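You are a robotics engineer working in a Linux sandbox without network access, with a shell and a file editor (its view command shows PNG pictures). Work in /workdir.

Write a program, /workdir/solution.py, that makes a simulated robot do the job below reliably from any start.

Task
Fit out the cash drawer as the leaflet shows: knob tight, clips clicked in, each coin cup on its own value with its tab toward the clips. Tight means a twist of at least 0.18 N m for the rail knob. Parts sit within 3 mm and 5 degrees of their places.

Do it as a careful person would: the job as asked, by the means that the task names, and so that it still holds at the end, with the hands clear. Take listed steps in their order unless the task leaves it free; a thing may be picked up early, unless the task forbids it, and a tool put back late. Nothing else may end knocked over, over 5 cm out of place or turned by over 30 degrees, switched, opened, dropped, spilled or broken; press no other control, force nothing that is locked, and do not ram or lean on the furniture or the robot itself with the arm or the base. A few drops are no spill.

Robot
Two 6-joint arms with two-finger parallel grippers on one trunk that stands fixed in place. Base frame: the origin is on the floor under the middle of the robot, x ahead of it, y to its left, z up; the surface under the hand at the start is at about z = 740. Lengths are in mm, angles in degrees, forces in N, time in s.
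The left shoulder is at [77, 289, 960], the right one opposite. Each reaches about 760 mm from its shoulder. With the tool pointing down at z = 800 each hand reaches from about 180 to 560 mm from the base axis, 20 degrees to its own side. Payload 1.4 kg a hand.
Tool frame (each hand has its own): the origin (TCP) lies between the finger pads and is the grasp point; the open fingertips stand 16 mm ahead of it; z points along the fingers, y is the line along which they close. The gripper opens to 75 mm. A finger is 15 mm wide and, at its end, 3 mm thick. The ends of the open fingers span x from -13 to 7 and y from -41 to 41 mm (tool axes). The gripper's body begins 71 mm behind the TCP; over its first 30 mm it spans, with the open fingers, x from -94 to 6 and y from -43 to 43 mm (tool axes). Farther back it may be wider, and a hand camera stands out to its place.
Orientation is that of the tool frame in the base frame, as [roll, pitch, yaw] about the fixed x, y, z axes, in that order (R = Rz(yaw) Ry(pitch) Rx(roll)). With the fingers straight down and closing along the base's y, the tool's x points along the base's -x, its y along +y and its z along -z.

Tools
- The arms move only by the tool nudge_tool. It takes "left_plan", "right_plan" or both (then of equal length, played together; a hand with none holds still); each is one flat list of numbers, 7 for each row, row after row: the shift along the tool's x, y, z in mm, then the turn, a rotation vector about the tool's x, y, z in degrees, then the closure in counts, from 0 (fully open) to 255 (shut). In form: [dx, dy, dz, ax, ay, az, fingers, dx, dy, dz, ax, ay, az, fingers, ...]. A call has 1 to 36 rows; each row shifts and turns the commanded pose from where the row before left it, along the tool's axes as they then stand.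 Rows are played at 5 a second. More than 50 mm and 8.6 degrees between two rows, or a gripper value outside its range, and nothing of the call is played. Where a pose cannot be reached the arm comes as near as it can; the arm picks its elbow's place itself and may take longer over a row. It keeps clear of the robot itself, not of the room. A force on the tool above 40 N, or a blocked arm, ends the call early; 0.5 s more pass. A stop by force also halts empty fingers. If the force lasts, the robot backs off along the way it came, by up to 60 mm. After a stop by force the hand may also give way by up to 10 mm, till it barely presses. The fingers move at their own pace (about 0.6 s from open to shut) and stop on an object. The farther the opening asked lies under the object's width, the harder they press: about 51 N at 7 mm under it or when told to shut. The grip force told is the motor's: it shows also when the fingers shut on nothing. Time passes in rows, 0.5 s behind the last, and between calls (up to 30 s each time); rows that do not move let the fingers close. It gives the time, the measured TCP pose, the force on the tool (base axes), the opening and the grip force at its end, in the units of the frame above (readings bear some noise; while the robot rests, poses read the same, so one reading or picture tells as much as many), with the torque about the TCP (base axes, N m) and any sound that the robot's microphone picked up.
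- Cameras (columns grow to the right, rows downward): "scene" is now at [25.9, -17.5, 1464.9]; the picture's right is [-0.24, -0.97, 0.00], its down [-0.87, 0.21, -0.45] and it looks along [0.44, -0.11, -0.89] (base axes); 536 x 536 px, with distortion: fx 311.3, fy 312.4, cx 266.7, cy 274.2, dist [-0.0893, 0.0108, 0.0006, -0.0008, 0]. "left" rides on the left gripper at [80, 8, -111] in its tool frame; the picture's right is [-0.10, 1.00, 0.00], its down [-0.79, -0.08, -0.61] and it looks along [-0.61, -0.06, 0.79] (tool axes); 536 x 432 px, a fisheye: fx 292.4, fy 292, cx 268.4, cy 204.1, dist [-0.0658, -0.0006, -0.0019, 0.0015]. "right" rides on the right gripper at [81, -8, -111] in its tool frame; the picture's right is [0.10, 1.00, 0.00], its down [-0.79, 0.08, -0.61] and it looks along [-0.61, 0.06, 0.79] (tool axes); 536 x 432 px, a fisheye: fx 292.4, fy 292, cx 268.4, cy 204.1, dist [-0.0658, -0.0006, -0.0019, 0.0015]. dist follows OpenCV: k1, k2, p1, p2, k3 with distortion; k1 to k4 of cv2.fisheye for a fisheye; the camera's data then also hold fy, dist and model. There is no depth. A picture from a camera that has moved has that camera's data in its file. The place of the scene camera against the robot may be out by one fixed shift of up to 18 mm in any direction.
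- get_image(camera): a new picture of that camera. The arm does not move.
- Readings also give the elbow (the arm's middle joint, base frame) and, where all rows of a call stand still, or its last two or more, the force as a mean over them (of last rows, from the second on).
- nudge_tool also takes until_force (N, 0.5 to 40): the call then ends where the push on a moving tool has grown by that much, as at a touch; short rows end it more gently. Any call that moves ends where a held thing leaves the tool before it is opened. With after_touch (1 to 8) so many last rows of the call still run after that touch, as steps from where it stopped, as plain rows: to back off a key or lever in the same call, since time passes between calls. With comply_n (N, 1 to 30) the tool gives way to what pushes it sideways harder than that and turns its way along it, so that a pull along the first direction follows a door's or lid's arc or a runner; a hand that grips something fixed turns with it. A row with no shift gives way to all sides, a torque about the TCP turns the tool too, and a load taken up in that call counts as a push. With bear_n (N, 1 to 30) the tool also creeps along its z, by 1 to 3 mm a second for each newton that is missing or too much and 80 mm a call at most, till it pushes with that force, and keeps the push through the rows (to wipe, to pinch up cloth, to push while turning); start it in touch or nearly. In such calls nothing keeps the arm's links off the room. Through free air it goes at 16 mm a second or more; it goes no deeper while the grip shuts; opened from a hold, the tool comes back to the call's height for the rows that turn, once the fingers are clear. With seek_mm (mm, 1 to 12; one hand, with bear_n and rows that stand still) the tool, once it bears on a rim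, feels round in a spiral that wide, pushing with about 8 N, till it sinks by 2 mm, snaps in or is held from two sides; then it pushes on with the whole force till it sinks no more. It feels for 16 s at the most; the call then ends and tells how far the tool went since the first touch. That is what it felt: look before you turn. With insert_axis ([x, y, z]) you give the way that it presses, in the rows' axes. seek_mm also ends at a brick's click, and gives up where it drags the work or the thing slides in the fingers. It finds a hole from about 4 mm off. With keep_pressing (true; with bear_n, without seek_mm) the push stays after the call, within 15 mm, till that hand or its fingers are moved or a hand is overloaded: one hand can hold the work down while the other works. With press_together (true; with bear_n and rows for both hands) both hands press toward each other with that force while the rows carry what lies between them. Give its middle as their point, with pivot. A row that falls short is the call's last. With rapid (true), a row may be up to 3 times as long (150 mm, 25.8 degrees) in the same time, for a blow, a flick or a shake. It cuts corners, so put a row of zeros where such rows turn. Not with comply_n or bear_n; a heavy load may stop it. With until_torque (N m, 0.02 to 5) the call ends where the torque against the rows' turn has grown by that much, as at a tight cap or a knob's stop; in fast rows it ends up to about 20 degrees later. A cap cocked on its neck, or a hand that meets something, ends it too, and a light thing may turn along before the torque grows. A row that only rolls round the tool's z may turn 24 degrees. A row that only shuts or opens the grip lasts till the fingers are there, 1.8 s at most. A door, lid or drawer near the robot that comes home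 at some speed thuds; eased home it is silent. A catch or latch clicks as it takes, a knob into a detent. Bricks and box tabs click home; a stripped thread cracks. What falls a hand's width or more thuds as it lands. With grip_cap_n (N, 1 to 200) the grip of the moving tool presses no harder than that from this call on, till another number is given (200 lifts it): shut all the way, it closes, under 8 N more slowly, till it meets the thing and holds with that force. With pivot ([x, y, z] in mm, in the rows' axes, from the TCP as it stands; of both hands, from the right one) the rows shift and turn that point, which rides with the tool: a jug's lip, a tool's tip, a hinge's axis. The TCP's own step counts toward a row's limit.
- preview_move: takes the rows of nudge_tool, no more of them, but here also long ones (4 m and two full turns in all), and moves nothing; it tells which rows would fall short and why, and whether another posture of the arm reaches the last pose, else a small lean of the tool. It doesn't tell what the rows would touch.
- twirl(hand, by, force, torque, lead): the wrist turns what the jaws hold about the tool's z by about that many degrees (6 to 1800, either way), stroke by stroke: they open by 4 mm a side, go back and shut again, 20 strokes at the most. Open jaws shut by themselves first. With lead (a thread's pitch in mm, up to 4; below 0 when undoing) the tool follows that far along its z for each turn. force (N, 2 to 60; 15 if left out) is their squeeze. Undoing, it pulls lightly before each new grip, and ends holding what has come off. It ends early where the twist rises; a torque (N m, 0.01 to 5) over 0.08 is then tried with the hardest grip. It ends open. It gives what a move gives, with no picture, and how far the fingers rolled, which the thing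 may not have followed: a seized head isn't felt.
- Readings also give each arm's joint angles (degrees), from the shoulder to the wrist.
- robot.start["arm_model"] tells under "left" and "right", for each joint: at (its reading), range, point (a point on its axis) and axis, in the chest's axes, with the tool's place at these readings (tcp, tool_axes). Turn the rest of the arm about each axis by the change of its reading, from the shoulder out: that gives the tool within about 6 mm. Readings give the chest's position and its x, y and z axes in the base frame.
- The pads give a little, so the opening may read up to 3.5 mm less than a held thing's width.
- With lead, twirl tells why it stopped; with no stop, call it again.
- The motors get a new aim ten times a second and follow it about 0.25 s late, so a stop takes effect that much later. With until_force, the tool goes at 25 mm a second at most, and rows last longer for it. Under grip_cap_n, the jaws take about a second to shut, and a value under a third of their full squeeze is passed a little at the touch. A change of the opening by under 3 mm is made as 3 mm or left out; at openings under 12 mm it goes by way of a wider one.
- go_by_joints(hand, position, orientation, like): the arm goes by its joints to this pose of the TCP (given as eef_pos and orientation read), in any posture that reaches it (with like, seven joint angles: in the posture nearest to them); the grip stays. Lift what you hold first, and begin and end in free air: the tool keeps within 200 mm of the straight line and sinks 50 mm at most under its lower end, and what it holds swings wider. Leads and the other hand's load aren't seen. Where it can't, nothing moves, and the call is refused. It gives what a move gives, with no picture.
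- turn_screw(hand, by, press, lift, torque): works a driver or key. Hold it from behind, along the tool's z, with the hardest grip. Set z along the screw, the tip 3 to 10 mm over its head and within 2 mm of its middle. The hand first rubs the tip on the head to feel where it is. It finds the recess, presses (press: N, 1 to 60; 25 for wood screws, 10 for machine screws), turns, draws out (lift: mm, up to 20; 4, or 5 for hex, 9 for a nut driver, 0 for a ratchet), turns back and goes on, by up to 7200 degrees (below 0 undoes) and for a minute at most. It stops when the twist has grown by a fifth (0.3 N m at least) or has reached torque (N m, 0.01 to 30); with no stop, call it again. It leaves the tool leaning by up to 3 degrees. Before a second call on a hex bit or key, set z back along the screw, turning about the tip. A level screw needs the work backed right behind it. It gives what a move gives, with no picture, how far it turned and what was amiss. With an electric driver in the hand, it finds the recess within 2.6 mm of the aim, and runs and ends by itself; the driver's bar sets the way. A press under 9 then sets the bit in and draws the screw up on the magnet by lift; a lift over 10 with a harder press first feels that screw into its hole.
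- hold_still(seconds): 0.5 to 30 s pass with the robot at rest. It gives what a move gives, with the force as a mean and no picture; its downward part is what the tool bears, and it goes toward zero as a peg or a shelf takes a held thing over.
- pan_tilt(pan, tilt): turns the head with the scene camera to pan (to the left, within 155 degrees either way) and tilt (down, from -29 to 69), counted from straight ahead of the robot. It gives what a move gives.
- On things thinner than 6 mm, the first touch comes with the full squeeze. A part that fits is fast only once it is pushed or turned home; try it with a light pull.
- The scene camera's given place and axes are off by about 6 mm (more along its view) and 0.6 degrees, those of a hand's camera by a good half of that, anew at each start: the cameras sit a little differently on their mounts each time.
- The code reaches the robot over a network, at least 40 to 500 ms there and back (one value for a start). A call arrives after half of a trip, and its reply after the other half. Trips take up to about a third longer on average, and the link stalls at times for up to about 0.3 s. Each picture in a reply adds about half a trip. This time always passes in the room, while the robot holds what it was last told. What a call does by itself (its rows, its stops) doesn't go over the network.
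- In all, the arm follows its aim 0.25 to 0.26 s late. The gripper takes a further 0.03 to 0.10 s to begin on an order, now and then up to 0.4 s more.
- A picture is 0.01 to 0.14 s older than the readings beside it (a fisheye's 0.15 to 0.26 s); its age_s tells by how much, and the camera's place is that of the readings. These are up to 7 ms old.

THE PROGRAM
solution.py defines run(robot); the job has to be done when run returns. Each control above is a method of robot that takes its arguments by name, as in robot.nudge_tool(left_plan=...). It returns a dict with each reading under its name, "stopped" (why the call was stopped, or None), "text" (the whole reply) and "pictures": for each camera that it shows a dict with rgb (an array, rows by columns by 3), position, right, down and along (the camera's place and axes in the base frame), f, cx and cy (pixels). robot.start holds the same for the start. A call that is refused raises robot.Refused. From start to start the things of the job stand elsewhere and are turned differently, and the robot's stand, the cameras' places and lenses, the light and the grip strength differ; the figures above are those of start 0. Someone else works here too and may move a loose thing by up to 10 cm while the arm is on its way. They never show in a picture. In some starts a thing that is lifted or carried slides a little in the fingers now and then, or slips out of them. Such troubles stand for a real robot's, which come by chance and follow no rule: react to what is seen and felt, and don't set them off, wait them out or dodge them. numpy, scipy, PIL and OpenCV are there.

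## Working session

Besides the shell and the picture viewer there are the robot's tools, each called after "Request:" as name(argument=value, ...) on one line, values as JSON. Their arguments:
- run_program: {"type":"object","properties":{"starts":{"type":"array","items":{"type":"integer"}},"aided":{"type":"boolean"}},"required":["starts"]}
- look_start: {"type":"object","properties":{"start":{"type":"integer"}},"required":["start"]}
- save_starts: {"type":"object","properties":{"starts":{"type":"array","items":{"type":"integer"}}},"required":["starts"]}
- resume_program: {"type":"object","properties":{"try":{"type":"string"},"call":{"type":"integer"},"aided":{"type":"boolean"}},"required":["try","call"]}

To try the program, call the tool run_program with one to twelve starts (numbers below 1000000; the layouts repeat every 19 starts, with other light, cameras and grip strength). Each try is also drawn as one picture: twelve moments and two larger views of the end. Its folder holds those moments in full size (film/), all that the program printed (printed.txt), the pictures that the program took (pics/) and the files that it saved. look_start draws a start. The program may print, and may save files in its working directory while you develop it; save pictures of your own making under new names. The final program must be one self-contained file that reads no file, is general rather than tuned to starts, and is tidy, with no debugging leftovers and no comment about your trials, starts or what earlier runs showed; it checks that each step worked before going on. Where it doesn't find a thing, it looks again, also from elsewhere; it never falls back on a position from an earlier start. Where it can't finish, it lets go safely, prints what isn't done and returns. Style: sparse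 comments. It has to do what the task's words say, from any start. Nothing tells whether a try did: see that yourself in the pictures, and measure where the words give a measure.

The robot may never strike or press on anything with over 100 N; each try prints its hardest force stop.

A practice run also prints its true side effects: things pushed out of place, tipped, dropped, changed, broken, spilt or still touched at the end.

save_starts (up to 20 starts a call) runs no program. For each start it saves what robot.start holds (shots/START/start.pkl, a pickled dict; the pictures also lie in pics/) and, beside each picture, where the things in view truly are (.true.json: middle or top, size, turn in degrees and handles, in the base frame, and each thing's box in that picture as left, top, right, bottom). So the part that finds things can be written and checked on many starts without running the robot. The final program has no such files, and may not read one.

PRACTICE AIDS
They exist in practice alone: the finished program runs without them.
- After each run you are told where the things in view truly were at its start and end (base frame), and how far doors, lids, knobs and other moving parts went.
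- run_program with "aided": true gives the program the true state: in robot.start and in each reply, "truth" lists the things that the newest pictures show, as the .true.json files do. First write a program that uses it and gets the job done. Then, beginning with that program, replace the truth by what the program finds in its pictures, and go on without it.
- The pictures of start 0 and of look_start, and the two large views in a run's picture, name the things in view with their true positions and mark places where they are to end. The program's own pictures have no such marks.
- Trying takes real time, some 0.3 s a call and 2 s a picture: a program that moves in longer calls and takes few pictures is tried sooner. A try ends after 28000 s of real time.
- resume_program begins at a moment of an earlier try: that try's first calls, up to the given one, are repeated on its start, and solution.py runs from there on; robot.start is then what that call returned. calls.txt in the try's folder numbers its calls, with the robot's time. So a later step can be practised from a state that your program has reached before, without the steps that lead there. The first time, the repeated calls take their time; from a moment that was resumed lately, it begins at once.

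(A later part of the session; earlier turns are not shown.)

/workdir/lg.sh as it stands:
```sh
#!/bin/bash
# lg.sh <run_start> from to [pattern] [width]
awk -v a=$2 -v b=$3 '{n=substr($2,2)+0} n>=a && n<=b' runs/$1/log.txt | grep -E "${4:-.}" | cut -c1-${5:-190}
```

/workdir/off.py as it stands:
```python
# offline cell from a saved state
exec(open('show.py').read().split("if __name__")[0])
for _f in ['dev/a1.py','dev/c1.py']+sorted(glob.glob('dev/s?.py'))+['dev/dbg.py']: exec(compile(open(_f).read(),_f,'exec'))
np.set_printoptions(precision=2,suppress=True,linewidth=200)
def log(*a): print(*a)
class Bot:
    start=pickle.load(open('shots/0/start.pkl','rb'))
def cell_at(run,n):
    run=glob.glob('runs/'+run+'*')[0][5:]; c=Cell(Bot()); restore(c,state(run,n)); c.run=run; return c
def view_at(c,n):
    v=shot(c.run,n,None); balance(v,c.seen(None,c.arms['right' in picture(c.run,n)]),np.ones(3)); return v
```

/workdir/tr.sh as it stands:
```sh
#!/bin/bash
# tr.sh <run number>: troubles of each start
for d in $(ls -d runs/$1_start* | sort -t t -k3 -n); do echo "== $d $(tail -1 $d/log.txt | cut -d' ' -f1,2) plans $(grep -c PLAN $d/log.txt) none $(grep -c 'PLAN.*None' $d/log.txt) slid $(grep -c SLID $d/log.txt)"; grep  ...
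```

Request:
run_program(starts=[24,26,29,34,21,27,28,23,19,22,25,33], aided=true)

```text
start 24: the program ran to its end; ended at 1116 s after 619 calls; force stops 0; side effects: none; picture: runs/037_start24/film.png
truly, at the start (base frame, mm): note divider middle [390.0, 225.0, 774.0], turned -90.0 degrees; note divider middle [390.0, 265.0, 774.0], turned -90.0 degrees; note divider middle [390.0, 305.0, 774.0], turned -90.0 degrees; clip rail middle [475.0, 410.0, 767.0], turned 0.0 degrees; coin cup middle [515.0, -330.0, 780.0], turned -90.0 degrees; coin cup middle [422.0, -232.0, 780.0], turned 75.0 degrees; coin cup middle [658.0, -368.0, 776.0], turned 4.0 degrees; coin cup middle [563.0, -420.0, 780.0], turned -84.0 degrees; coin cup middle [435.0, -330.0, 780.0], turned -90.0 degrees; coin cup middle [461.0, -435.0, 777.0], turned -115.0 degrees; coin cup middle [361.0, -410.0, 780.0], turned 79.0 degrees; coin cup middle [558.0, -219.0, 780.0], turned -92.0 degrees; rail knob middle [407.0, 350.0, 767.0], turned -29.0 degrees; note clip middle [653.0, 110.0, 758.0], turned 6.0 degrees; note clip middle [574.0, 310.0, 787.0], turned -90.0 degrees; note clip middle [575.0, 266.0, 787.0], turned -90.0 degrees
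truly, at the end (base frame, mm): note divider middle [516.0, -66.0, 778.0], turned -90.0 degrees; note divider middle [516.0, 9.0, 778.0], turned -90.0 degrees; note divider middle [516.0, 85.0, 778.0], turned -90.0 degrees; clip rail middle [590.0, 10.0, 803.0], turned -90.0 degrees; coin cup middle [425.0, 124.0, 784.0], turned -90.0 degrees; coin cup middle [424.0, 46.0, 784.0], turned -90.0 degrees; coin cup middle [424.0, -28.0, 784.0], turned -90.0 degrees; coin cup middle [424.0, -102.0, 784.0], turned -90.0 degrees; coin cup middle [372.0, 124.0, 784.0], turned -90.0 degrees; coin cup middle [372.0, 47.0, 784.0], turned -91.0 degrees; coin cup middle [372.0, -27.0, 784.0], turned -90.0 degrees; coin cup middle [373.0, -104.0, 784.0], turned -90.0 degrees; rail knob middle [590.0, 9.0, 821.0], turned -102.0 degrees; note clip middle [554.0, -103.0, 794.0], turned -90.0 degrees; note clip middle [554.0, 122.0, 794.0], turned -90.0 degrees; note clip middle [554.0, 47.0, 794.0], turned -90.0 degrees
The drawer is fitted out.

start 26: the program ran to its end; ended at 897 s after 637 calls; force stops 0; side effects: none; picture: runs/037_start26/film.png
truly, at the start (base frame, mm): note divider middle [390.0, 175.0, 774.0], turned -90.0 degrees; note divider middle [390.0, 215.0, 774.0], turned -90.0 degrees; note divider middle [390.0, 255.0, 774.0], turned -90.0 degrees; clip rail middle [475.0, 360.0, 767.0], turned 0.0 degrees; coin cup middle [515.0, -380.0, 780.0], turned -90.0 degrees; coin cup middle [440.0, -303.0, 780.0], turned -4.0 degrees; coin cup middle [436.0, -486.0, 776.0], turned 50.0 degrees; coin cup middle [355.0, -275.0, 780.0], turned -90.0 degrees; coin cup middle [394.0, -382.0, 780.0], turned -161.0 degrees; coin cup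 middle [591.0, -307.0, 780.0], turned -73.0 degrees; coin cup middle [613.0, -404.0, 780.0], turned -3.0 degrees; coin cup middle [515.0, -275.0, 780.0], turned -90.0 degrees; rail knob middle [385.0, 305.0, 767.0], turned -90.0 degrees; note clip middle [575.0, 304.0, 787.0], turned -90.0 degrees; note clip middle [574.0, 260.0, 787.0], turned -90.0 degrees; note clip middle [575.0, 216.0, 787.0], turned -90.0 degrees
truly, at the end (base frame, mm): note divider middle [516.0, -115.0, 778.0], turned -90.0 degrees; note divider middle [516.0, -40.0, 778.0], turned -90.0 degrees; note divider middle [516.0, 35.0, 778.0], turned -90.0 degrees; clip rail middle [590.0, -41.0, 803.0], turned -90.0 degrees; coin cup middle [424.0, 74.0, 784.0], turned -90.0 degrees; coin cup middle [424.0, -3.0, 784.0], turned -90.0 degrees; coin cup middle [424.0, -77.0, 784.0], turned -90.0 degrees; coin cup middle [423.0, -153.0, 784.0], turned -90.0 degrees; coin cup middle [371.0, 72.0, 784.0], turned -90.0 degrees; coin cup middle [372.0, -3.0, 784.0], turned -90.0 degrees; coin cup middle [371.0, -78.0, 784.0], turned -90.0 degrees; coin cup middle [373.0, -153.0, 784.0], turned -90.0 degrees; rail knob middle [590.0, -40.0, 821.0], turned -143.0 degrees; note clip middle [554.0, 72.0, 794.0], turned -90.0 degrees; note clip middle [554.0, -3.0, 794.0], turned -90.0 degrees; note clip middle [554.0, -78.0, 794.0], turned -89.0 degrees
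The drawer is fitted out.

start 29: the program ran to its end; ended at 1161 s after 668 calls; force stops 0; side effects: none; picture: runs/037_start29/film.png
truly, at the start (base frame, mm): note divider middle [340.0, 275.0, 774.0], turned -90.0 degrees; note divider middle [340.0, 315.0, 774.0], turned -90.0 degrees; note divider middle [340.0, 355.0, 774.0], turned -90.0 degrees; clip rail middle [425.0, 460.0, 767.0], turned 0.0 degrees; coin cup middle [461.0, -381.0, 778.0], turned -95.0 degrees; coin cup middle [402.0, -189.0, 780.0], turned 89.0 degrees; coin cup middle [473.0, -274.0, 780.0], turned 111.0 degrees; coin cup middle [305.0, -175.0, 780.0], turned -90.0 degrees; coin cup middle [558.0, -324.0, 780.0], turned 1.0 degrees; coin cup middle [580.0, -155.0, 780.0], turned -52.0 degrees; coin cup middle [298.0, -266.0, 780.0], turned 119.0 degrees; coin cup middle [465.0, -175.0, 780.0], turned -90.0 degrees; rail knob middle [335.0, 405.0, 767.0], turned -90.0 degrees; note clip middle [525.0, 404.0, 787.0], turned -90.0 degrees; note clip middle [564.0, 239.0, 760.0], turned -74.0 degrees; note clip middle [479.0, 294.0, 764.0], turned 135.0 degrees
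truly, at the end (base frame, mm): note divider middle [466.0, -16.0, 778.0], turned -90.0 degrees; note divider middle [466.0, 59.0, 778.0], turned -90.0 degrees; note divider middle [466.0, 134.0, 778.0], turned -90.0 degrees; clip rail middle [539.0, 59.0, 803.0], turned -90.0 degrees; coin cup middle [618.0, -265.0, 770.0], turned -104.0 degrees; coin cup middle [373.0, 97.0, 784.0], turned -90.0 degrees; coin cup middle [373.0, 22.0, 784.0], turned -90.0 degrees; coin cup middle [374.0, -55.0, 784.0], turned -90.0 degrees; coin cup middle [322.0, 172.0, 784.0], turned -90.0 degrees; coin cup middle [322.0, 97.0, 784.0], turned -91.0 degrees; coin cup middle [322.0, 22.0, 784.0], turned -90.0 degrees; coin cup middle [322.0, -53.0, 784.0], turned -90.0 degrees; rail knob middle [539.0, 59.0, 821.0], turned -159.0 degrees; note clip middle [503.0, 171.0, 794.0], turned -90.0 degrees; note clip middle [503.0, -54.0, 794.0], turned -90.0 degrees; note clip middle [503.0, 97.0, 794.0], turned -91.0 degrees
Not done: white cup

start 34: the program ran to its end; ended at 798 s after 509 calls; force stops 0; side effects: none; picture: runs/037_start34/film.png
truly, at the start (base frame, mm): note divider middle [340.0, 225.0, 774.0], turned -90.0 degrees; note divider middle [340.0, 265.0, 774.0], turned -90.0 degrees; note divider middle [340.0, 305.0, 774.0], turned -90.0 degrees; clip rail middle [425.0, 410.0, 767.0], turned 0.0 degrees; coin cup middle [289.0, -322.0, 780.0], turned 82.0 degrees; coin cup middle [399.0, -199.0, 780.0], turned 90.0 degrees; coin cup middle [551.0, -406.0, 780.0], turned 128.0 degrees; coin cup middle [305.0, -225.0, 780.0], turned -90.0 degrees; coin cup middle [541.0, -299.0, 780.0], turned 67.0 degrees; coin cup middle [344.0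, -418.0, 780.0], turned -81.0 degrees; coin cup middle [430.0, -433.0, 777.0], turned -80.0 degrees; coin cup middle [545.0, -201.0, 780.0], turned -24.0 degrees; rail knob middle [395.0, 362.0, 767.0], turned -14.0 degrees; note clip middle [525.0, 354.0, 787.0], turned -90.0 degrees; note clip middle [521.0, 315.0, 764.0], turned 94.0 degrees; note clip middle [525.0, 266.0, 787.0], turned -90.0 degrees
truly, at the end (base frame, mm): note divider middle [466.0, -65.0, 778.0], turned -90.0 degrees; note divider middle [466.0, 10.0, 778.0], turned -90.0 degrees; note divider middle [466.0, 85.0, 778.0], turned -90.0 degrees; clip rail middle [539.0, 10.0, 803.0], turned -90.0 degrees; coin cup middle [373.0, 122.0, 784.0], turned -90.0 degrees; coin cup middle [373.0, 47.0, 784.0], turned -90.0 degrees; coin cup middle [374.0, -28.0, 784.0], turned -90.0 degrees; coin cup middle [373.0, -104.0, 784.0], turned -90.0 degrees; coin cup middle [321.0, 122.0, 784.0], turned -90.0 degrees; coin cup middle [321.0, 48.0, 784.0], turned -91.0 degrees; coin cup middle [322.0, -29.0, 784.0], turned -90.0 degrees; coin cup middle [321.0, -102.0, 784.0], turned -90.0 degrees; rail knob middle [540.0, 10.0, 821.0], turned -89.0 degrees; note clip middle [504.0, 123.0, 794.0], turned -90.0 degrees; note clip middle [503.0, -102.0, 794.0], turned -90.0 degrees; note clip middle [503.0, 48.0, 794.0], turned -90.0 degrees
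The drawer is fitted out.

start 21: the program ran to its end; ended at 1266 s after 655 calls; force stops 0; side effects: none; picture: runs/037_start21/film.png
truly, at the start (base frame, mm): note divider middle [390.0, 225.0, 774.0], turned -90.0 degrees; note divider middle [390.0, 265.0, 774.0], turned -90.0 degrees; note divider middle [390.0, 305.0, 774.0], turned -90.0 degrees; clip rail middle [475.0, 410.0, 767.0], turned 0.0 degrees; coin cup middle [515.0, -330.0, 780.0], turned -90.0 degrees; coin cup middle [424.0, -211.0, 780.0], turned 88.0 degrees; coin cup middle [509.0, -200.0, 780.0], turned 27.0 degrees; coin cup middle [355.0, -225.0, 780.0], turned -90.0 degrees; coin cup middle [442.0, -356.0, 780.0], turned -173.0 degrees; coin cup middle [546.0, -433.0, 777.0], turned -31.0 degrees; coin cup middle [355.0, -330.0, 780.0], turned -90.0 degrees; coin cup middle [622.0, -218.0, 780.0], turned 88.0 degrees; rail knob middle [418.0, 192.0, 767.0], turned 174.0 degrees; note clip middle [575.0, 354.0, 787.0], turned -90.0 degrees; note clip middle [574.0, 310.0, 787.0], turned -90.0 degrees; note clip middle [575.0, 266.0, 787.0], turned -90.0 degrees
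truly, at the end (base frame, mm): note divider middle [516.0, -64.0, 778.0], turned -90.0 degrees; note divider middle [516.0, 11.0, 778.0], turned -90.0 degrees; note divider middle [516.0, 85.0, 778.0], turned -90.0 degrees; clip rail middle [590.0, 10.0, 803.0], turned -90.0 degrees; coin cup middle [424.0, 124.0, 784.0], turned -90.0 degrees; coin cup middle [423.0, 47.0, 784.0], turned -90.0 degrees; coin cup middle [423.0, -27.0, 784.0], turned -90.0 degrees; coin cup middle [424.0, -103.0, 784.0], turned -90.0 degrees; coin cup middle [372.0, 124.0, 784.0], turned -90.0 degrees; coin cup middle [372.0, 49.0, 784.0], turned -90.0 degrees; coin cup middle [371.0, -27.0, 784.0], turned -90.0 degrees; coin cup middle [372.0, -102.0, 784.0], turned -90.0 degrees; rail knob middle [590.0, 11.0, 821.0], turned -177.0 degrees; note clip middle [554.0, 122.0, 794.0], turned -90.0 degrees; note clip middle [554.0, 47.0, 794.0], turned -90.0 degrees; note clip middle [554.0, -28.0, 794.0], turned -90.0 degrees
The drawer is fitted out.

start 27: the program ran to its end; ended at 955 s after 586 calls; force stops 0; side effects: none; picture: runs/037_start27/film.png
truly, at the start (base frame, mm): note divider middle [340.0, 125.0, 774.0], turned -90.0 degrees; note divider middle [340.0, 165.0, 774.0], turned -90.0 degrees; note divider middle [340.0, 205.0, 774.0], turned -90.0 degrees; clip rail middle [425.0, 310.0, 767.0], turned 0.0 degrees; coin cup middle [435.0, -532.0, 777.0], turned 22.0 degrees; coin cup middle [385.0, -325.0, 780.0], turned -90.0 degrees; coin cup middle [545.0, -430.0, 780.0], turned -90.0 degrees; coin cup middle [306.0, -304.0, 780.0], turned -52.0 degrees; coin cup middle [385.0, -430.0, 780.0], turned -90.0 degrees; coin cup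 middle [475.0, -327.0, 780.0], turned -135.0 degrees; coin cup middle [300.0, -483.0, 780.0], turned 126.0 degrees; coin cup middle [604.0, -506.0, 777.0], turned -7.0 degrees; rail knob middle [434.0, 218.0, 767.0], turned 82.0 degrees; note clip middle [525.0, 254.0, 787.0], turned -90.0 degrees; note clip middle [524.0, 210.0, 787.0], turned -90.0 degrees; note clip middle [459.0, 115.0, 764.0], turned -50.0 degrees
truly, at the end (base frame, mm): note divider middle [465.0, -165.0, 778.0], turned -90.0 degrees; note divider middle [465.0, -90.0, 778.0], turned -90.0 degrees; note divider middle [465.0, -15.0, 778.0], turned -90.0 degrees; clip rail middle [539.0, -90.0, 803.0], turned -90.0 degrees; coin cup middle [373.0, 22.0, 784.0], turned -90.0 degrees; coin cup middle [373.0, -53.0, 784.0], turned -90.0 degrees; coin cup middle [373.0, -127.0, 784.0], turned -90.0 degrees; coin cup middle [372.0, -202.0, 784.0], turned -90.0 degrees; coin cup middle [321.0, 23.0, 784.0], turned -90.0 degrees; coin cup middle [322.0, -52.0, 784.0], turned -90.0 degrees; coin cup middle [321.0, -127.0, 784.0], turned -90.0 degrees; coin cup middle [321.0, -202.0, 784.0], turned -90.0 degrees; rail knob middle [539.0, -90.0, 821.0], turned 30.0 degrees; note clip middle [503.0, 23.0, 794.0], turned -90.0 degrees; note clip middle [503.0, -52.0, 794.0], turned -90.0 degrees; note clip middle [504.0, -128.0, 794.0], turned -89.0 degrees
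The drawer is fitted out.

start 28: the program ran to its end; ended at 861 s after 566 calls; force stops 0; side effects: none; picture: runs/037_start28/film.png
truly, at the start (base frame, mm): note divider middle [340.0, 75.0, 774.0], turned -90.0 degrees; note divider middle [340.0, 115.0, 774.0], turned -90.0 degrees; note divider middle [340.0, 155.0, 774.0], turned -90.0 degrees; clip rail middle [425.0, 260.0, 767.0], turned 0.0 degrees; coin cup middle [580.0, -363.0, 780.0], turned -53.0 degrees; coin cup middle [342.0, -581.0, 778.0], turned 85.0 degrees; coin cup middle [567.0, -514.0, 780.0], turned -143.0 degrees; coin cup middle [305.0, -375.0, 780.0], turned -90.0 degrees; coin cup middle [371.0, -455.0, 780.0], turned -92.0 degrees; coin cup middle [455.0, -587.0, 776.0], turned -52.0 degrees; coin cup middle [305.0, -480.0, 780.0], turned -90.0 degrees; coin cup middle [420.0, -350.0, 780.0], turned 118.0 degrees; rail knob middle [295.0, 216.0, 767.0], turned -22.0 degrees; note clip middle [525.0, 204.0, 787.0], turned -90.0 degrees; note clip middle [524.0, 160.0, 787.0], turned -90.0 degrees; note clip middle [525.0, 116.0, 787.0], turned -90.0 degrees
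truly, at the end (base frame, mm): note divider middle [466.0, -215.0, 778.0], turned -90.0 degrees; note divider middle [466.0, -140.0, 778.0], turned -90.0 degrees; note divider middle [466.0, -65.0, 778.0], turned -90.0 degrees; clip rail middle [540.0, -141.0, 803.0], turned -90.0 degrees; coin cup middle [374.0, -26.0, 784.0], turned -90.0 degrees; coin cup middle [374.0, -102.0, 784.0], turned -90.0 degrees; coin cup middle [374.0, -177.0, 784.0], turned -90.0 degrees; coin cup middle [374.0, -253.0, 784.0], turned -90.0 degrees; coin cup middle [323.0, -28.0, 784.0], turned -91.0 degrees; coin cup middle [322.0, -103.0, 784.0], turned -90.0 degrees; coin cup middle [322.0, -177.0, 784.0], turned -90.0 degrees; coin cup middle [323.0, -254.0, 784.0], turned -90.0 degrees; rail knob middle [540.0, -140.0, 821.0], turned -91.0 degrees; note clip middle [504.0, -28.0, 794.0], turned -90.0 degrees; note clip middle [504.0, -103.0, 794.0], turned -90.0 degrees; note clip middle [504.0, -178.0, 794.0], turned -90.0 degrees
The drawer is fitted out.

start 23: the program ran to its end; ended at 1056 s after 562 calls; force stops 0; side effects: none; picture: runs/037_start23/film.png
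truly, at the start (base frame, mm): note divider middle [340.0, 175.0, 774.0], turned -90.0 degrees; note divider middle [340.0, 215.0, 774.0], turned -90.0 degrees; note divider middle [340.0, 255.0, 774.0], turned -90.0 degrees; clip rail middle [425.0, 360.0, 767.0], turned 0.0 degrees; coin cup middle [389.0, -486.0, 776.0], turned -116.0 degrees; coin cup middle [377.0, -253.0, 780.0], turned -104.0 degrees; coin cup middle [586.0, -387.0, 780.0], turned 118.0 degrees; coin cup middle [305.0, -275.0, 780.0], turned -90.0 degrees; coin cup middle [436.0, -359.0, 780.0], turned 14.0 degrees; coin cup middle [566.0, -308.0, 780.0], turned -179.0 degrees; coin cup middle [305.0, -380.0, 780.0], turned -90.0 degrees; coin cup middle [465.0, -275.0, 780.0], turned -90.0 degrees; rail knob middle [335.0, 305.0, 767.0], turned -90.0 degrees; note clip middle [525.0, 304.0, 787.0], turned -90.0 degrees; note clip middle [524.0, 260.0, 787.0], turned -90.0 degrees; note clip middle [604.0, 5.0, 759.0], turned 26.0 degrees
truly, at the end (base frame, mm): note divider middle [465.0, -115.0, 778.0], turned -90.0 degrees; note divider middle [465.0, -40.0, 778.0], turned -90.0 degrees; note divider middle [465.0, 35.0, 778.0], turned -90.0 degrees; clip rail middle [539.0, -40.0, 803.0], turned -90.0 degrees; coin cup middle [373.0, 72.0, 784.0], turned -90.0 degrees; coin cup middle [373.0, -4.0, 784.0], turned -90.0 degrees; coin cup middle [372.0, -78.0, 784.0], turned -90.0 degrees; coin cup middle [372.0, -154.0, 784.0], turned -90.0 degrees; coin cup middle [321.0, 72.0, 784.0], turned -90.0 degrees; coin cup middle [320.0, -3.0, 784.0], turned -90.0 degrees; coin cup middle [321.0, -78.0, 784.0], turned -90.0 degrees; coin cup middle [321.0, -153.0, 784.0], turned -90.0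 degrees; rail knob middle [539.0, -40.0, 821.0], turned -158.0 degrees; note clip middle [503.0, 72.0, 794.0], turned -90.0 degrees; note clip middle [503.0, -3.0, 794.0], turned -90.0 degrees; note clip middle [503.0, -153.0, 794.0], turned -90.0 degrees
The drawer is fitted out.

start 19: the program ran to its end; ended at 927 s after 513 calls; force stops 0; side effects: none; picture: runs/037_start19/film.png
truly, at the start (base frame, mm): note divider middle [290.0, 75.0, 774.0], turned -90.0 degrees; note divider middle [290.0, 115.0, 774.0], turned -90.0 degrees; note divider middle [290.0, 155.0, 774.0], turned -90.0 degrees; clip rail middle [375.0, 260.0, 767.0], turned 0.0 degrees; coin cup middle [522.0, -579.0, 778.0], turned -105.0 degrees; coin cup middle [334.0, -622.0, 763.0], turned -179.0 degrees; coin cup middle [427.0, -503.0, 780.0], turned 66.0 degrees; coin cup middle [255.0, -375.0, 780.0], turned -90.0 degrees; coin cup middle [331.0, -403.0, 780.0], turned -17.0 degrees; coin cup middle [524.0, -355.0, 780.0], turned -64.0 degrees; coin cup middle [255.0, -480.0, 780.0], turned -90.0 degrees; coin cup middle [420.0, -404.0, 780.0], turned 83.0 degrees; rail knob middle [285.0, 205.0, 767.0], turned -90.0 degrees; note clip middle [475.0, 204.0, 787.0], turned -90.0 degrees; note clip middle [474.0, 160.0, 787.0], turned -90.0 degrees; note clip middle [475.0, 116.0, 787.0], turned -90.0 degrees
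truly, at the end (base frame, mm): note divider middle [414.0, -215.0, 778.0], turned -90.0 degrees; note divider middle [415.0, -140.0, 778.0], turned -90.0 degrees; note divider middle [415.0, -65.0, 778.0], turned -90.0 degrees; clip rail middle [489.0, -140.0, 803.0], turned -90.0 degrees; coin cup middle [323.0, -27.0, 784.0], turned -90.0 degrees; coin cup middle [324.0, -103.0, 784.0], turned -90.0 degrees; coin cup middle [324.0, -178.0, 784.0], turned -90.0 degrees; coin cup middle [324.0, -252.0, 784.0], turned -89.0 degrees; coin cup middle [272.0, -28.0, 784.0], turned -90.0 degrees; coin cup middle [272.0, -103.0, 784.0], turned -90.0 degrees; coin cup middle [272.0, -177.0, 784.0], turned -90.0 degrees; coin cup middle [273.0, -253.0, 784.0], turned -89.0 degrees; rail knob middle [489.0, -140.0, 821.0], turned -171.0 degrees; note clip middle [453.0, -28.0, 794.0], turned -89.0 degrees; note clip middle [453.0, -103.0, 794.0], turned -90.0 degrees; note clip middle [453.0, -178.0, 794.0], turned -90.0 degrees
The drawer is fitted out.

start 22: the program ran to its end; ended at 971 s after 682 calls; force stops 7, the hardest at 70 N; side effects: none; picture: runs/037_start22/film.png
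truly, at the start (base frame, mm): note divider middle [340.0, 175.0, 774.0], turned -90.0 degrees; note divider middle [340.0, 215.0, 774.0], turned -90.0 degrees; note divider middle [340.0, 255.0, 774.0], turned -90.0 degrees; clip rail middle [425.0, 360.0, 767.0], turned 0.0 degrees; coin cup middle [471.0, -424.0, 780.0], turned 101.0 degrees; coin cup middle [385.0, -275.0, 780.0], turned -90.0 degrees; coin cup middle [567.0, -385.0, 780.0], turned -11.0 degrees; coin cup middle [305.0, -275.0, 780.0], turned -90.0 degrees; coin cup middle [299.0, -487.0, 775.0], turned -178.0 degrees; coin cup middle [547.0, -303.0, 780.0], turned -27.0 degrees; coin cup middle [305.0, -380.0, 780.0], turned -90.0 degrees; coin cup middle [465.0, -275.0, 780.0], turned -90.0 degrees; rail knob middle [388.0, 316.0, 767.0], turned -5.0 degrees; note clip middle [525.0, 304.0, 787.0], turned -90.0 degrees; note clip middle [524.0, 260.0, 787.0], turned -90.0 degrees; note clip middle [525.0, 216.0, 787.0], turned -90.0 degrees
truly, at the end (base frame, mm): note divider middle [469.0, 35.0, 778.0], turned 90.0 degrees; note divider middle [470.0, -115.0, 778.0], turned -90.0 degrees; note divider middle [470.0, -39.0, 778.0], turned -90.0 degrees; clip rail middle [544.0, -39.0, 803.0], turned -90.0 degrees; coin cup middle [377.0, 74.0, 784.0], turned -90.0 degrees; coin cup middle [378.0, -3.0, 784.0], turned -90.0 degrees; coin cup middle [378.0, -77.0, 784.0], turned -90.0 degrees; coin cup middle [379.0, -154.0, 784.0], turned -90.0 degrees; coin cup middle [326.0, 71.0, 784.0], turned -90.0 degrees; coin cup middle [325.0, -3.0, 784.0], turned -90.0 degrees; coin cup middle [327.0, -78.0, 784.0], turned -90.0 degrees; coin cup middle [327.0, -154.0, 784.0], turned -90.0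 degrees; rail knob middle [544.0, -39.0, 821.0], turned -60.0 degrees; note clip middle [507.0, 74.0, 794.0], turned -90.0 degrees; note clip middle [508.0, -1.0, 794.0], turned -90.0 degrees; note clip middle [508.0, -77.0, 794.0], turned -89.0 degrees
The drawer is fitted out.

start 25: the program ran to its end; ended at 1034 s after 672 calls; force stops 0; side effects: none; picture: runs/037_start25/film.png
truly, at the start (base frame, mm): note divider middle [240.0, 175.0, 774.0], turned -90.0 degrees; note divider middle [240.0, 215.0, 774.0], turned -90.0 degrees; note divider middle [240.0, 255.0, 774.0], turned -90.0 degrees; clip rail middle [325.0, 360.0, 767.0], turned 0.0 degrees; coin cup middle [395.0, -387.0, 780.0], turned -157.0 degrees; coin cup middle [282.0, -314.0, 780.0], turned -130.0 degrees; coin cup middle [432.0, -484.0, 777.0], turned -113.0 degrees; coin cup middle [205.0, -275.0, 780.0], turned -90.0 degrees; coin cup middle [299.0, -523.0, 763.0], turned 174.0 degrees; coin cup middle [479.0, -277.0, 780.0], turned -172.0 degrees; coin cup middle [216.0, -438.0, 780.0], turned -62.0 degrees; coin cup middle [365.0, -275.0, 780.0], turned -90.0 degrees; rail knob middle [235.0, 305.0, 767.0], turned -90.0 degrees; note clip middle [425.0, 304.0, 787.0], turned -90.0 degrees; note clip middle [424.0, 260.0, 787.0], turned -90.0 degrees; note clip middle [425.0, 216.0, 787.0], turned -90.0 degrees
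truly, at the end (base frame, mm): note divider middle [365.0, -115.0, 778.0], turned -90.0 degrees; note divider middle [364.0, 35.0, 778.0], turned -90.0 degrees; note divider middle [365.0, -40.0, 778.0], turned -90.0 degrees; clip rail middle [440.0, -40.0, 803.0], turned -90.0 degrees; coin cup middle [273.0, 72.0, 784.0], turned -90.0 degrees; coin cup middle [273.0, -3.0, 784.0], turned -91.0 degrees; coin cup middle [274.0, -77.0, 784.0], turned -90.0 degrees; coin cup middle [274.0, -154.0, 784.0], turned -90.0 degrees; coin cup middle [221.0, 73.0, 784.0], turned -90.0 degrees; coin cup middle [222.0, -2.0, 784.0], turned -90.0 degrees; coin cup middle [221.0, -77.0, 784.0], turned -90.0 degrees; coin cup middle [223.0, -152.0, 784.0], turned -90.0 degrees; rail knob middle [439.0, -40.0, 821.0], turned 96.0 degrees; note clip middle [403.0, 72.0, 794.0], turned -90.0 degrees; note clip middle [403.0, -3.0, 794.0], turned -90.0 degrees; note clip middle [404.0, -78.0, 794.0], turned -90.0 degrees
The drawer is fitted out.

start 33: the program ran to its end; ended at 929 s after 583 calls; force stops 0; side effects: none; picture: runs/037_start33/film.png
truly, at the start (base frame, mm): note divider middle [340.0, 225.0, 774.0], turned -90.0 degrees; note divider middle [340.0, 265.0, 774.0], turned -90.0 degrees; note divider middle [340.0, 305.0, 774.0], turned -90.0 degrees; clip rail middle [425.0, 410.0, 767.0], turned 0.0 degrees; coin cup middle [465.0, -330.0, 780.0], turned -90.0 degrees; coin cup middle [435.0, -226.0, 780.0], turned 44.0 degrees; coin cup middle [558.0, -321.0, 780.0], turned -146.0 degrees; coin cup middle [307.0, -241.0, 780.0], turned 66.0 degrees; coin cup middle [506.0, -417.0, 780.0], turned -77.0 degrees; coin cup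 middle [545.0, -225.0, 780.0], turned -90.0 degrees; coin cup middle [309.0, -436.0, 776.0], turned -10.0 degrees; coin cup middle [376.0, -341.0, 780.0], turned 155.0 degrees; rail knob middle [448.0, 325.0, 767.0], turned -2.0 degrees; note clip middle [525.0, 354.0, 787.0], turned -90.0 degrees; note clip middle [524.0, 310.0, 787.0], turned -90.0 degrees; note clip middle [600.0, 222.0, 759.0], turned 3.0 degrees
truly, at the end (base frame, mm): note divider middle [466.0, -66.0, 778.0], turned -90.0 degrees; note divider middle [466.0, 9.0, 778.0], turned -90.0 degrees; note divider middle [466.0, 85.0, 778.0], turned -90.0 degrees; clip rail middle [540.0, 10.0, 803.0], turned -90.0 degrees; coin cup middle [374.0, 123.0, 784.0], turned -90.0 degrees; coin cup middle [374.0, 47.0, 784.0], turned -91.0 degrees; coin cup middle [374.0, -28.0, 784.0], turned -90.0 degrees; coin cup middle [374.0, -102.0, 784.0], turned -90.0 degrees; coin cup middle [322.0, 123.0, 784.0], turned -90.0 degrees; coin cup middle [322.0, 48.0, 784.0], turned -90.0 degrees; coin cup middle [322.0, -28.0, 784.0], turned -91.0 degrees; coin cup middle [323.0, -103.0, 784.0], turned -90.0 degrees; rail knob middle [540.0, 10.0, 821.0], turned -60.0 degrees; note clip middle [504.0, 122.0, 794.0], turned -90.0 degrees; note clip middle [504.0, 47.0, 794.0], turned -90.0 degrees; note clip middle [503.0, -103.0, 794.0], turned -90.0 degrees
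The drawer is fitted out.
```

```bash
cd /workdir && ./tr.sh 037
```

```text
== runs/037_start19 922 #512 plans 17 none 0 slid 0
== runs/037_start21 1259 #654 plans 25 none 0 slid 3
    2x TROUBLE green cup it does not go in  #598 #614
== runs/037_start22 965 #681 plans 30 none 0 slid 1
    1x STOP right stopped in row 9 (right hand): the force on the tool passed its limit at 40 N   #43
    1x TROUBLE divider stopped in row 9 (right hand): the force on the tool passed its limit at 40 N   #43
    1x STOP right stopped in row 7 (right hand): the force on the tool passed its limit at 41 N   #52
    1x TROUBLE divider stopped in row 7 (right hand): the force on the tool passed its limit at 41 N   #52
    1x STOP right stopped in row 9 (right hand): the force on the tool passed its limit at 42 N   #61
    1x TROUBLE divider stopped in row 9 (right hand): the force on the tool passed its limit at 42 N   #61
    1x STOP right stopped in row 7 (right hand): the force on the tool passed its limit at 45 N   #70
    1x TROUBLE divider stopped in row 7 (right hand): the force on the tool passed its limit at 45 N   #70
    1x STOP right stopped in row 6 (right hand): the force on the tool passed its limit at 42 N   #81
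    1x TROUBLE divider stopped in row 6 (right hand): the force on the tool passed its limit at 42 N   #81
    1x STOP right stopped in row 7 (right hand): the force on the tool passed its limit at 70 N   #92
    1x TROUBLE divider stopped in row 7 (right hand): the force on the tool passed its limit at 70 N   #92
    1x TROUBLE divider out of reach  #100
    1x TROUBLE divider the arm fell short  #103
    1x STOP right stopped in row 4 (right hand): the force on the tool passed its limit at 40 N   #231
    1x TROUBLE it is not on the stud  #231
    1x TROUBLE knob it is not in sight  #235
== runs/037_start23 1049 #561 plans 22 none 0 slid 2
    1x STOP right stopped in row 6 (right hand): the held thing left the tool; the commanded pose is now the measured  #428
    1x TROUBLE grey cup it slipped out  #428
== runs/037_start24 1109 #618 plans 24 none 0 slid 2
    1x TROUBLE clip the fingers missed it  #279
    2x TROUBLE blue cup the fingers missed it  #401 #412
== runs/037_start25 1028 #671 plans 30 none 0 slid 0
    2x TROUBLE divider it does not go in  #93 #117
    6x TROUBLE divider it sticks in the slots  #139 #153 #168 #182
== runs/037_start26 892 #636 plans 25 none 0 slid 5
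    1x TROUBLE divider it does not find the rear slot  #50
    1x TROUBLE green cup it is not in sight  #535
== runs/037_start27 950 #585 plans 21 none 0 slid 0
    2x TROUBLE divider it does not go in  #90 #114
== runs/037_start28 856 #565 plans 20 none 0 slid 1
    1x TROUBLE divider it does not go in  #137
== runs/037_start29 1154 #667 plans 35 none 13 slid 1
    1x TROUBLE the fingers missed it  #157
    1x TROUBLE it is not on the stud  #161
    1x PLAN clip None  #299
    1x TROUBLE clip the fingers missed it  #308
    1x STOP right stopped in row 10 (right hand): the held thing left the tool; the commanded pose is now the measure  #493
    1x TROUBLE white cup it slipped out  #493
    12x PLAN white cup None  #497 #499 #501 #503
== runs/037_start33 923 #582 plans 19 none 0 slid 2
    1x TROUBLE clip it does not go in  #325
== runs/037_start34 792 #508 plans 17 none 0 slid 2
```

```bash
cd /workdir && ./lg.sh 037_start22 28 106 "PLAN|STOP|TROUBLE|approach|take|closed|look|held" 200 | head -70; cat q1.py; cat show.py | head -30
```

```text
64 #29 look right [-85.6 215.7  72.9] fix [ 4.   2.1  1.6  0.4 -0.6 -0. ] sup 0.74 831 True
64 #29 take 0.8787319409938519 0.2891242506580883 2
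66 #30 approach 13 [ 0.9 -2.5  0.6 -0.2  0.   0. ] [-1.6 -3.7  1.1]
67 #31 approach 0 [ 0.8  1.8  1.8 -0.   0.   0.1] [ 4.1 10.7 -1.2]
68 #32 approach 0 [-0.8 -1.3 -1.9 -0.3  0.1 -0.2] [-4.9 -9.9  1.1]
68 #33 approach 0 [-0.2  1.5  1.1  0.2 -0.1 -0.1] [ 1.2  4.2 -0.4]
70 #34 closed 3.4 3.9
76 #36 look right [ 36.  -76.2  94.3] fix [1.5 2.2 1.2 0.1 0.2 0.1] sup 0.79 900 True
76 #36 held <0.63 sup0.93 n98 col0.82 bl0.63 sh0.77 [ 32.7 -78.3  61.8] r[  -3.6   -1.  -179.8]> change [-0.2 -0.1  0. ] [ 0.1 -0.1 -0.1]
80 #38 look left [ 23.4  58.5 258. ] fix [-2.5  0.5  0.1 -0.2  0.5  0.1] sup 0.82 177 True
81 #40 look right [ 35.5 -77.   89.1] fix [ 0.5  0.1 -0.1 -0.1  0.2  0.1] sup 0.79 900 True
81 #40 held <0.68 sup0.93 n96 col0.84 bl0.56 sh0.77 [ 33.  -77.1  57.5] r[  -4.    -0.4 -179.9]> change [-0.1  0.  -0. ] [-0. -0. -0.]
86 #43 STOP right stopped in row 9 (right hand): the force on the tool passed its limit at 40 N (the readings are from after the stop); the commanded pose is now the measured one
86 #43 TROUBLE divider stopped in row 9 (right hand): the force on the tool passed its limit at 40 N (the readings are from after the stop); the commanded pose is now the measured one
86 #43 PLAN divider <right c0.00 tilt10 tip[ 1.   0.1 15.9] y[ 0. -1.  0.] gap22> -> <right c0.54 tilt7 tip[ 1.   0.1 15.9] y[ 0. -1.  0.] gap22> goal[ 39.6 -75.    4.3] r[  0.   0. 180.]
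88 #45 look right [ 42.3 -75.2  97. ] fix [ 1.3 -1.1 -0.  -0.2  0.2 -0.1] sup 0.79 862 True
88 #45 held <0.66 sup0.92 n96 col0.85 bl0.58 sh0.76 [ 40.9 -74.2  65.3] r[  1.   -0.5 179.8]> change [-0.2  0.   0. ] [ 0. -0. -0.]
90 #47 look left [ 29.1  61.2 262.8] fix [ 0.3  0.7  0.1  0.  -0.1  0.1] sup 0.83 164 True
91 #49 look right [ 34.2 -78.3  89.4] fix [ 1.4 -0.9  0.7 -0.   0.  -0.1] sup 0.79 900 True
91 #49 held <0.69 sup0.93 n96 col0.85 bl0.56 sh0.76 [ 31.3 -77.9  57.5] r[  4.    0.7 179.7]> change [-0.1  0.  -0. ] [-0. -0. -0.]
96 #52 STOP right stopped in row 7 (right hand): the force on the tool passed its limit at 41 N (the readings are from after the stop); the commanded pose is now the measured one
96 #52 TROUBLE divider stopped in row 7 (right hand): the force on the tool passed its limit at 41 N (the readings are from after the stop); the commanded pose is now the measured one
96 #52 PLAN divider <right c0.00 tilt10 tip[ 1.3  0.1 15.9] y[ 0. -1.  0.] gap22> -> <right c0.57 tilt7 tip[ 1.3  0.1 15.9] y[ 0. -1.  0.] gap22> goal[ 39.6 -75.    4.3] r[  0.   0. 180.]
97 #54 look right [ 44.5 -73.9  94.7] fix [ 0.5  0.1  0.4 -0.   0.2 -0. ] sup 0.79 844 True
97 #54 held <0.67 sup0.92 n96 col0.85 bl0.58 sh0.77 [ 43.5 -73.4  62.8] r[  -0.6    1.4 -179.9]> change [-0.1 -0.   0. ] [ 0. -0. -0.]
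99 #56 look left [ 30.6  62.6 261.2] fix [ 0.5 -0.1 -0.3  0.1 -0.   0.1] sup 0.80 177 True
100 #58 look right [ 38.9 -75.4  89.6] fix [0.3 0.7 0.3 0.  0.1 0.1] sup 0.79 875 True
100 #58 held <0.67 sup0.91 n96 col0.84 bl0.57 sh0.77 [ 37.2 -75.5  57.8] r[  -2.7    0.6 -179.8]> change [-0.  0. -0.] [-0. -0.  0.]
105 #61 STOP right stopped in row 9 (right hand): the force on the tool passed its limit at 42 N (the readings are from after the stop); the commanded pose is now the measured one
105 #61 TROUBLE divider stopped in row 9 (right hand): the force on the tool passed its limit at 42 N (the readings are from after the stop); the commanded pose is now the measured one
105 #61 PLAN divider <right c0.00 tilt9 tip[ 1.4  0.1 15.9] y[ 0. -1.  0.] gap22> -> <right c0.59 tilt7 tip[ 1.4  0.1 15.9] y[ 0. -1.  0.] gap22> goal[ 39.6 -75.    4.3] r[  0.   0. 180.]
106 #63 look right [ 42.2 -71.9  93.3] fix [ 0.8  1.6  0.5 -0.   0.1  0.3] sup 0.79 854 True
106 #63 held <0.67 sup0.93 n96 col0.85 bl0.58 sh0.77 [ 41.  -72.   61.5] r[  1.2  -1.4 179.8]> change [-0.1 -0.   0. ] [-0. -0. -0.]
108 #65 look left [ 27.8  64.3 257. ] fix [ 0.7 -0.   0.3 -0.  -0.1  0.1] sup 0.78 195 True
109 #67 look right [ 36.6 -74.   88.8] fix [ 0.3  1.2  0.4 -0.1  0.1  0.2] sup 0.79 885 True
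109 #67 held <0.68 sup0.93 n96 col0.85 bl0.56 sh0.77 [ 34.8 -74.3  57.1] r[  3.2  -0.5 179.8]> change [ 0.  0. -0.] [-0.  0.  0.]
114 #70 STOP right stopped in row 7 (right hand): the force on the tool passed its limit at 45 N (the readings are from after the stop); the commanded pose is now the measured one
114 #70 TROUBLE divider stopped in row 7 (right hand): the force on the tool passed its limit at 45 N (the readings are from after the stop); the commanded pose is now the measured one
114 #70 PLAN divider <right c0.00 tilt9 tip[ 1.4  0.1 15.9] y[ 0. -1.  0.] gap22> -> <right c0.62 tilt7 tip[ 1.4  0.1 15.9] y[ 0. -1.  0.] gap22> goal[ 39.6 -75.    4.3] r[  0.   0. 180.]
117 #74 look right [ 44.4 -73.   89.6] fix [ 1.2 -0.5  0.4 -0.1  0.1 -0. ] sup 0.79 846 True
117 #74 held <0.67 sup0.92 n96 col0.85 bl0.58 sh0.77 [ 43.  -72.1  57.7] r[  0.8  -1.2 179.8]> change [-0.1 -0.   0. ] [ 0. -0. -0.]
118 #76 look left [ 28.1  64.6 255.3] fix [ 0.5  0.1 -0.4  0.   0.1  0.1] sup 0.78 194 True
120 #78 look right [ 36.9 -75.6  85.1] fix [ 0.9 -0.3  0.1 -0.   0.   0. ] sup 0.79 900 True
120 #78 held <0.67 sup0.91 n96 col0.85 bl0.56 sh0.77 [ 34.6 -75.3  53.4] r[  3.4  -0.1 179.8]> change [ 0.  0. -0.] [-0.  0.  0.]
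124 #81 STOP right stopped in row 6 (right hand): the force on the tool passed its limit at 42 N (the readings are from after the stop); the commanded pose is now the measured one
124 #81 TROUBLE divider stopped in row 6 (right hand): the force on the tool passed its limit at 42 N (the readings are from after the stop); the commanded pose is now the measured one
124 #81 PLAN divider <right c0.00 tilt10 tip[ 1.4  0.1 15.9] y[ 0. -1. -0.] gap22> -> <right c0.65 tilt7 tip[ 1.4  0.1 15.9] y[ 0. -1. -0.] gap22> goal[ 39.6 -75.    4.3] r[  0.   0. 180.]
127 #85 look right [ 45.6 -73.4  89. ] fix [ 1.3  0.4  0.3 -0.   0.1  0.1] sup 0.79 831 True
127 #85 held <0.67 sup0.91 n96 col0.85 bl0.57 sh0.77 [ 44.3 -73.1  57.1] r[  0.2  -1.1 179.7]> change [-0. -0. -0.] [ 0. -0. -0.]
128 #87 look left [ 28.8  64.1 254.9] fix [ 0.5 -0.  -0.3  0.   0.   0.1] sup 0.77 195 True
130 #89 look right [ 39.2 -75.4  85.1] fix [ 0.6  0.6 -0.1 -0.   0.1  0.1] sup 0.78 868 True
130 #89 held <0.68 sup0.91 n96 col0.85 bl0.56 sh0.77 [ 37.4 -75.4  53.5] r[  2.3  -0.2 179.7]> change [ 0.  0. -0.] [-0.  0.  0.]
134 #92 STOP right stopped in row 7 (right hand): the force on the tool passed its limit at 70 N (the readings are from after the stop); the commanded pose is now the measured one
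134 #92 TROUBLE divider stopped in row 7 (right hand): the force on the tool passed its limit at 70 N (the readings are from after the stop); the commanded pose is now the measured one
134 #92 PLAN divider <right c0.00 tilt9 tip[ 1.4  0.1 15.9] y[ 0. -1. -0.] gap22> -> <right c0.69 tilt7 tip[ 1.4  0.1 15.9] y[ 0. -1. -0.] gap22> goal[ 39.6 -75.    4.3] r[  0.   0. 180.]
135 #94 look right [ 43.5 -73.   85.1] fix [ 1.8  1.6  0.4 -0.1  0.2  0.3] sup 0.78 852 True
135 #94 held <0.61 sup0.92 n98 col0.82 bl0.63 sh0.77 [ 41.5 -73.4  53.3] r[  -0.7    0.5 -180. ]> change [ 0.1  0.  -0. ] [0.  0.1 0. ]
136 #96 look left [ 26.6  64.2 249.6] fix [ 1.2 -0.6  0.3  0.  -0.2  0.1] sup 0.75 205 True
138 #98 look right [ 41.4 -74.7  82.2] fix [ 1.   0.5 -0.6 -0.1  0.3  0.2] sup 0.79 860 True
138 #98 held <0.60 sup0.92 n98 col0.81 bl0.64 sh0.77 [ 39.6 -74.6  50.7] r[  1.4  -0.4 179.9]> change [ 0.1  0.  -0. ] [-0.  0.  0.]
140 #100 TROUBLE divider out of reach
140 #100 PLAN divider <right c0.00 tilt9 tip[ 1.2  0.1 15.9] y[ 0. -1.  0.] gap22> -> <right c0.79 tilt7 tip[ 1.2  0.1 15.9] y[ 0. -1.  0.] gap22> goal[ 39.6 -75.    4.3] r[  0.   0. 180.]
144 #103 TROUBLE divider the arm fell short
exec(open('off.py').read())
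import sys
run=sys.argv[1]; a_i=int(sys.argv[2])
for n in map(int,sys.argv[3:]):
    c=cell_at(run,n); a=c.arms[a_i]
    print(n,'W',a.W[:3,3].round(1),'q',np.round(a.q),'aimq',np.round(inverse(a.side,a.aim)),'miss',(a.aim[:3,3]-a.reading[:3,3]).round(1),'F',a.force,'gap',a.gap)
import sys,os
exec(open('lib.py').read())
src=open('dev/a1.py').read()+open('dev/c1.py').read()
def state(run,n): return pickle.load(open(f'runs/{run}/state/{n if os.path.exists(f"runs/{run}/state/{n}.pkl") else n-1}.pkl','rb'))
PARTS=[DIVIDER]*3+[RAIL,KNOB]+[CLIP]*4+list(CUPS.values())
def picture(run,n):
    calls=[int(l.split()[0]) for l in open(f'runs/{run}/calls.txt') if 'get_image' in l]
    files=sorted((f for f in glob.glob(f'runs/{run}/pics/*.png') if '/000_' not in f),key=lambda f:int(f.split('/')[-1].split('_')[0]))
    return files[calls.index(n)-len(calls)]
def shot(run,n,marks=True,s=2,crop=None,gamma=.7):
    f=picture(run,n); v=load(f); v.name='#%d....'%n; st=state(run,n); bodies=[]
    if 'scene' in f: v.T=st['scene_pose']@v.T; others=[]
    else:
        a,p,h=st['arms'][0 if 'left' in f else 1]; P=Posture(a['side'],HERE); vars(P).update(p); W=P.true(a['q']); v.T=W@a['mount']; others=[(make_hand(round(a['gap'])),W)]; v.W=W
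    v.bodies=[(BOARD,HERE),(DRAWER,HERE)]+[(pt.model,t[0]) for pt,t in zip(PARTS,st['things']) if t[0] is not None]; v.others=others; v.st=st
    if crop and v.fisheye: crop=(536-crop[2],432-crop[3],536-crop[0],432-crop[1])
    return v if marks is None else draw(v,v.bodies if marks else [],others,s,gamma,crop)
if __name__=='__main__':
    run=glob.glob('runs/'+sys.argv[1]+'*')[0][5:]; opts=dict(a.split('=') for a in sys.argv[2:] if '=' in a); ns=[int(a) for a in sys.argv[2:] if '=' not in a]
    crop=eval(opts.get('crop','None')); ims=[shot(run,n,int(m),float(opts.get('s',1.2)),crop,float(opts.get('g',.7))) for m in opts.get('m','1') for n in ns]
    cv2.imwrite('v/a.png',tile(ims,int(opts.get('c',2))))
```

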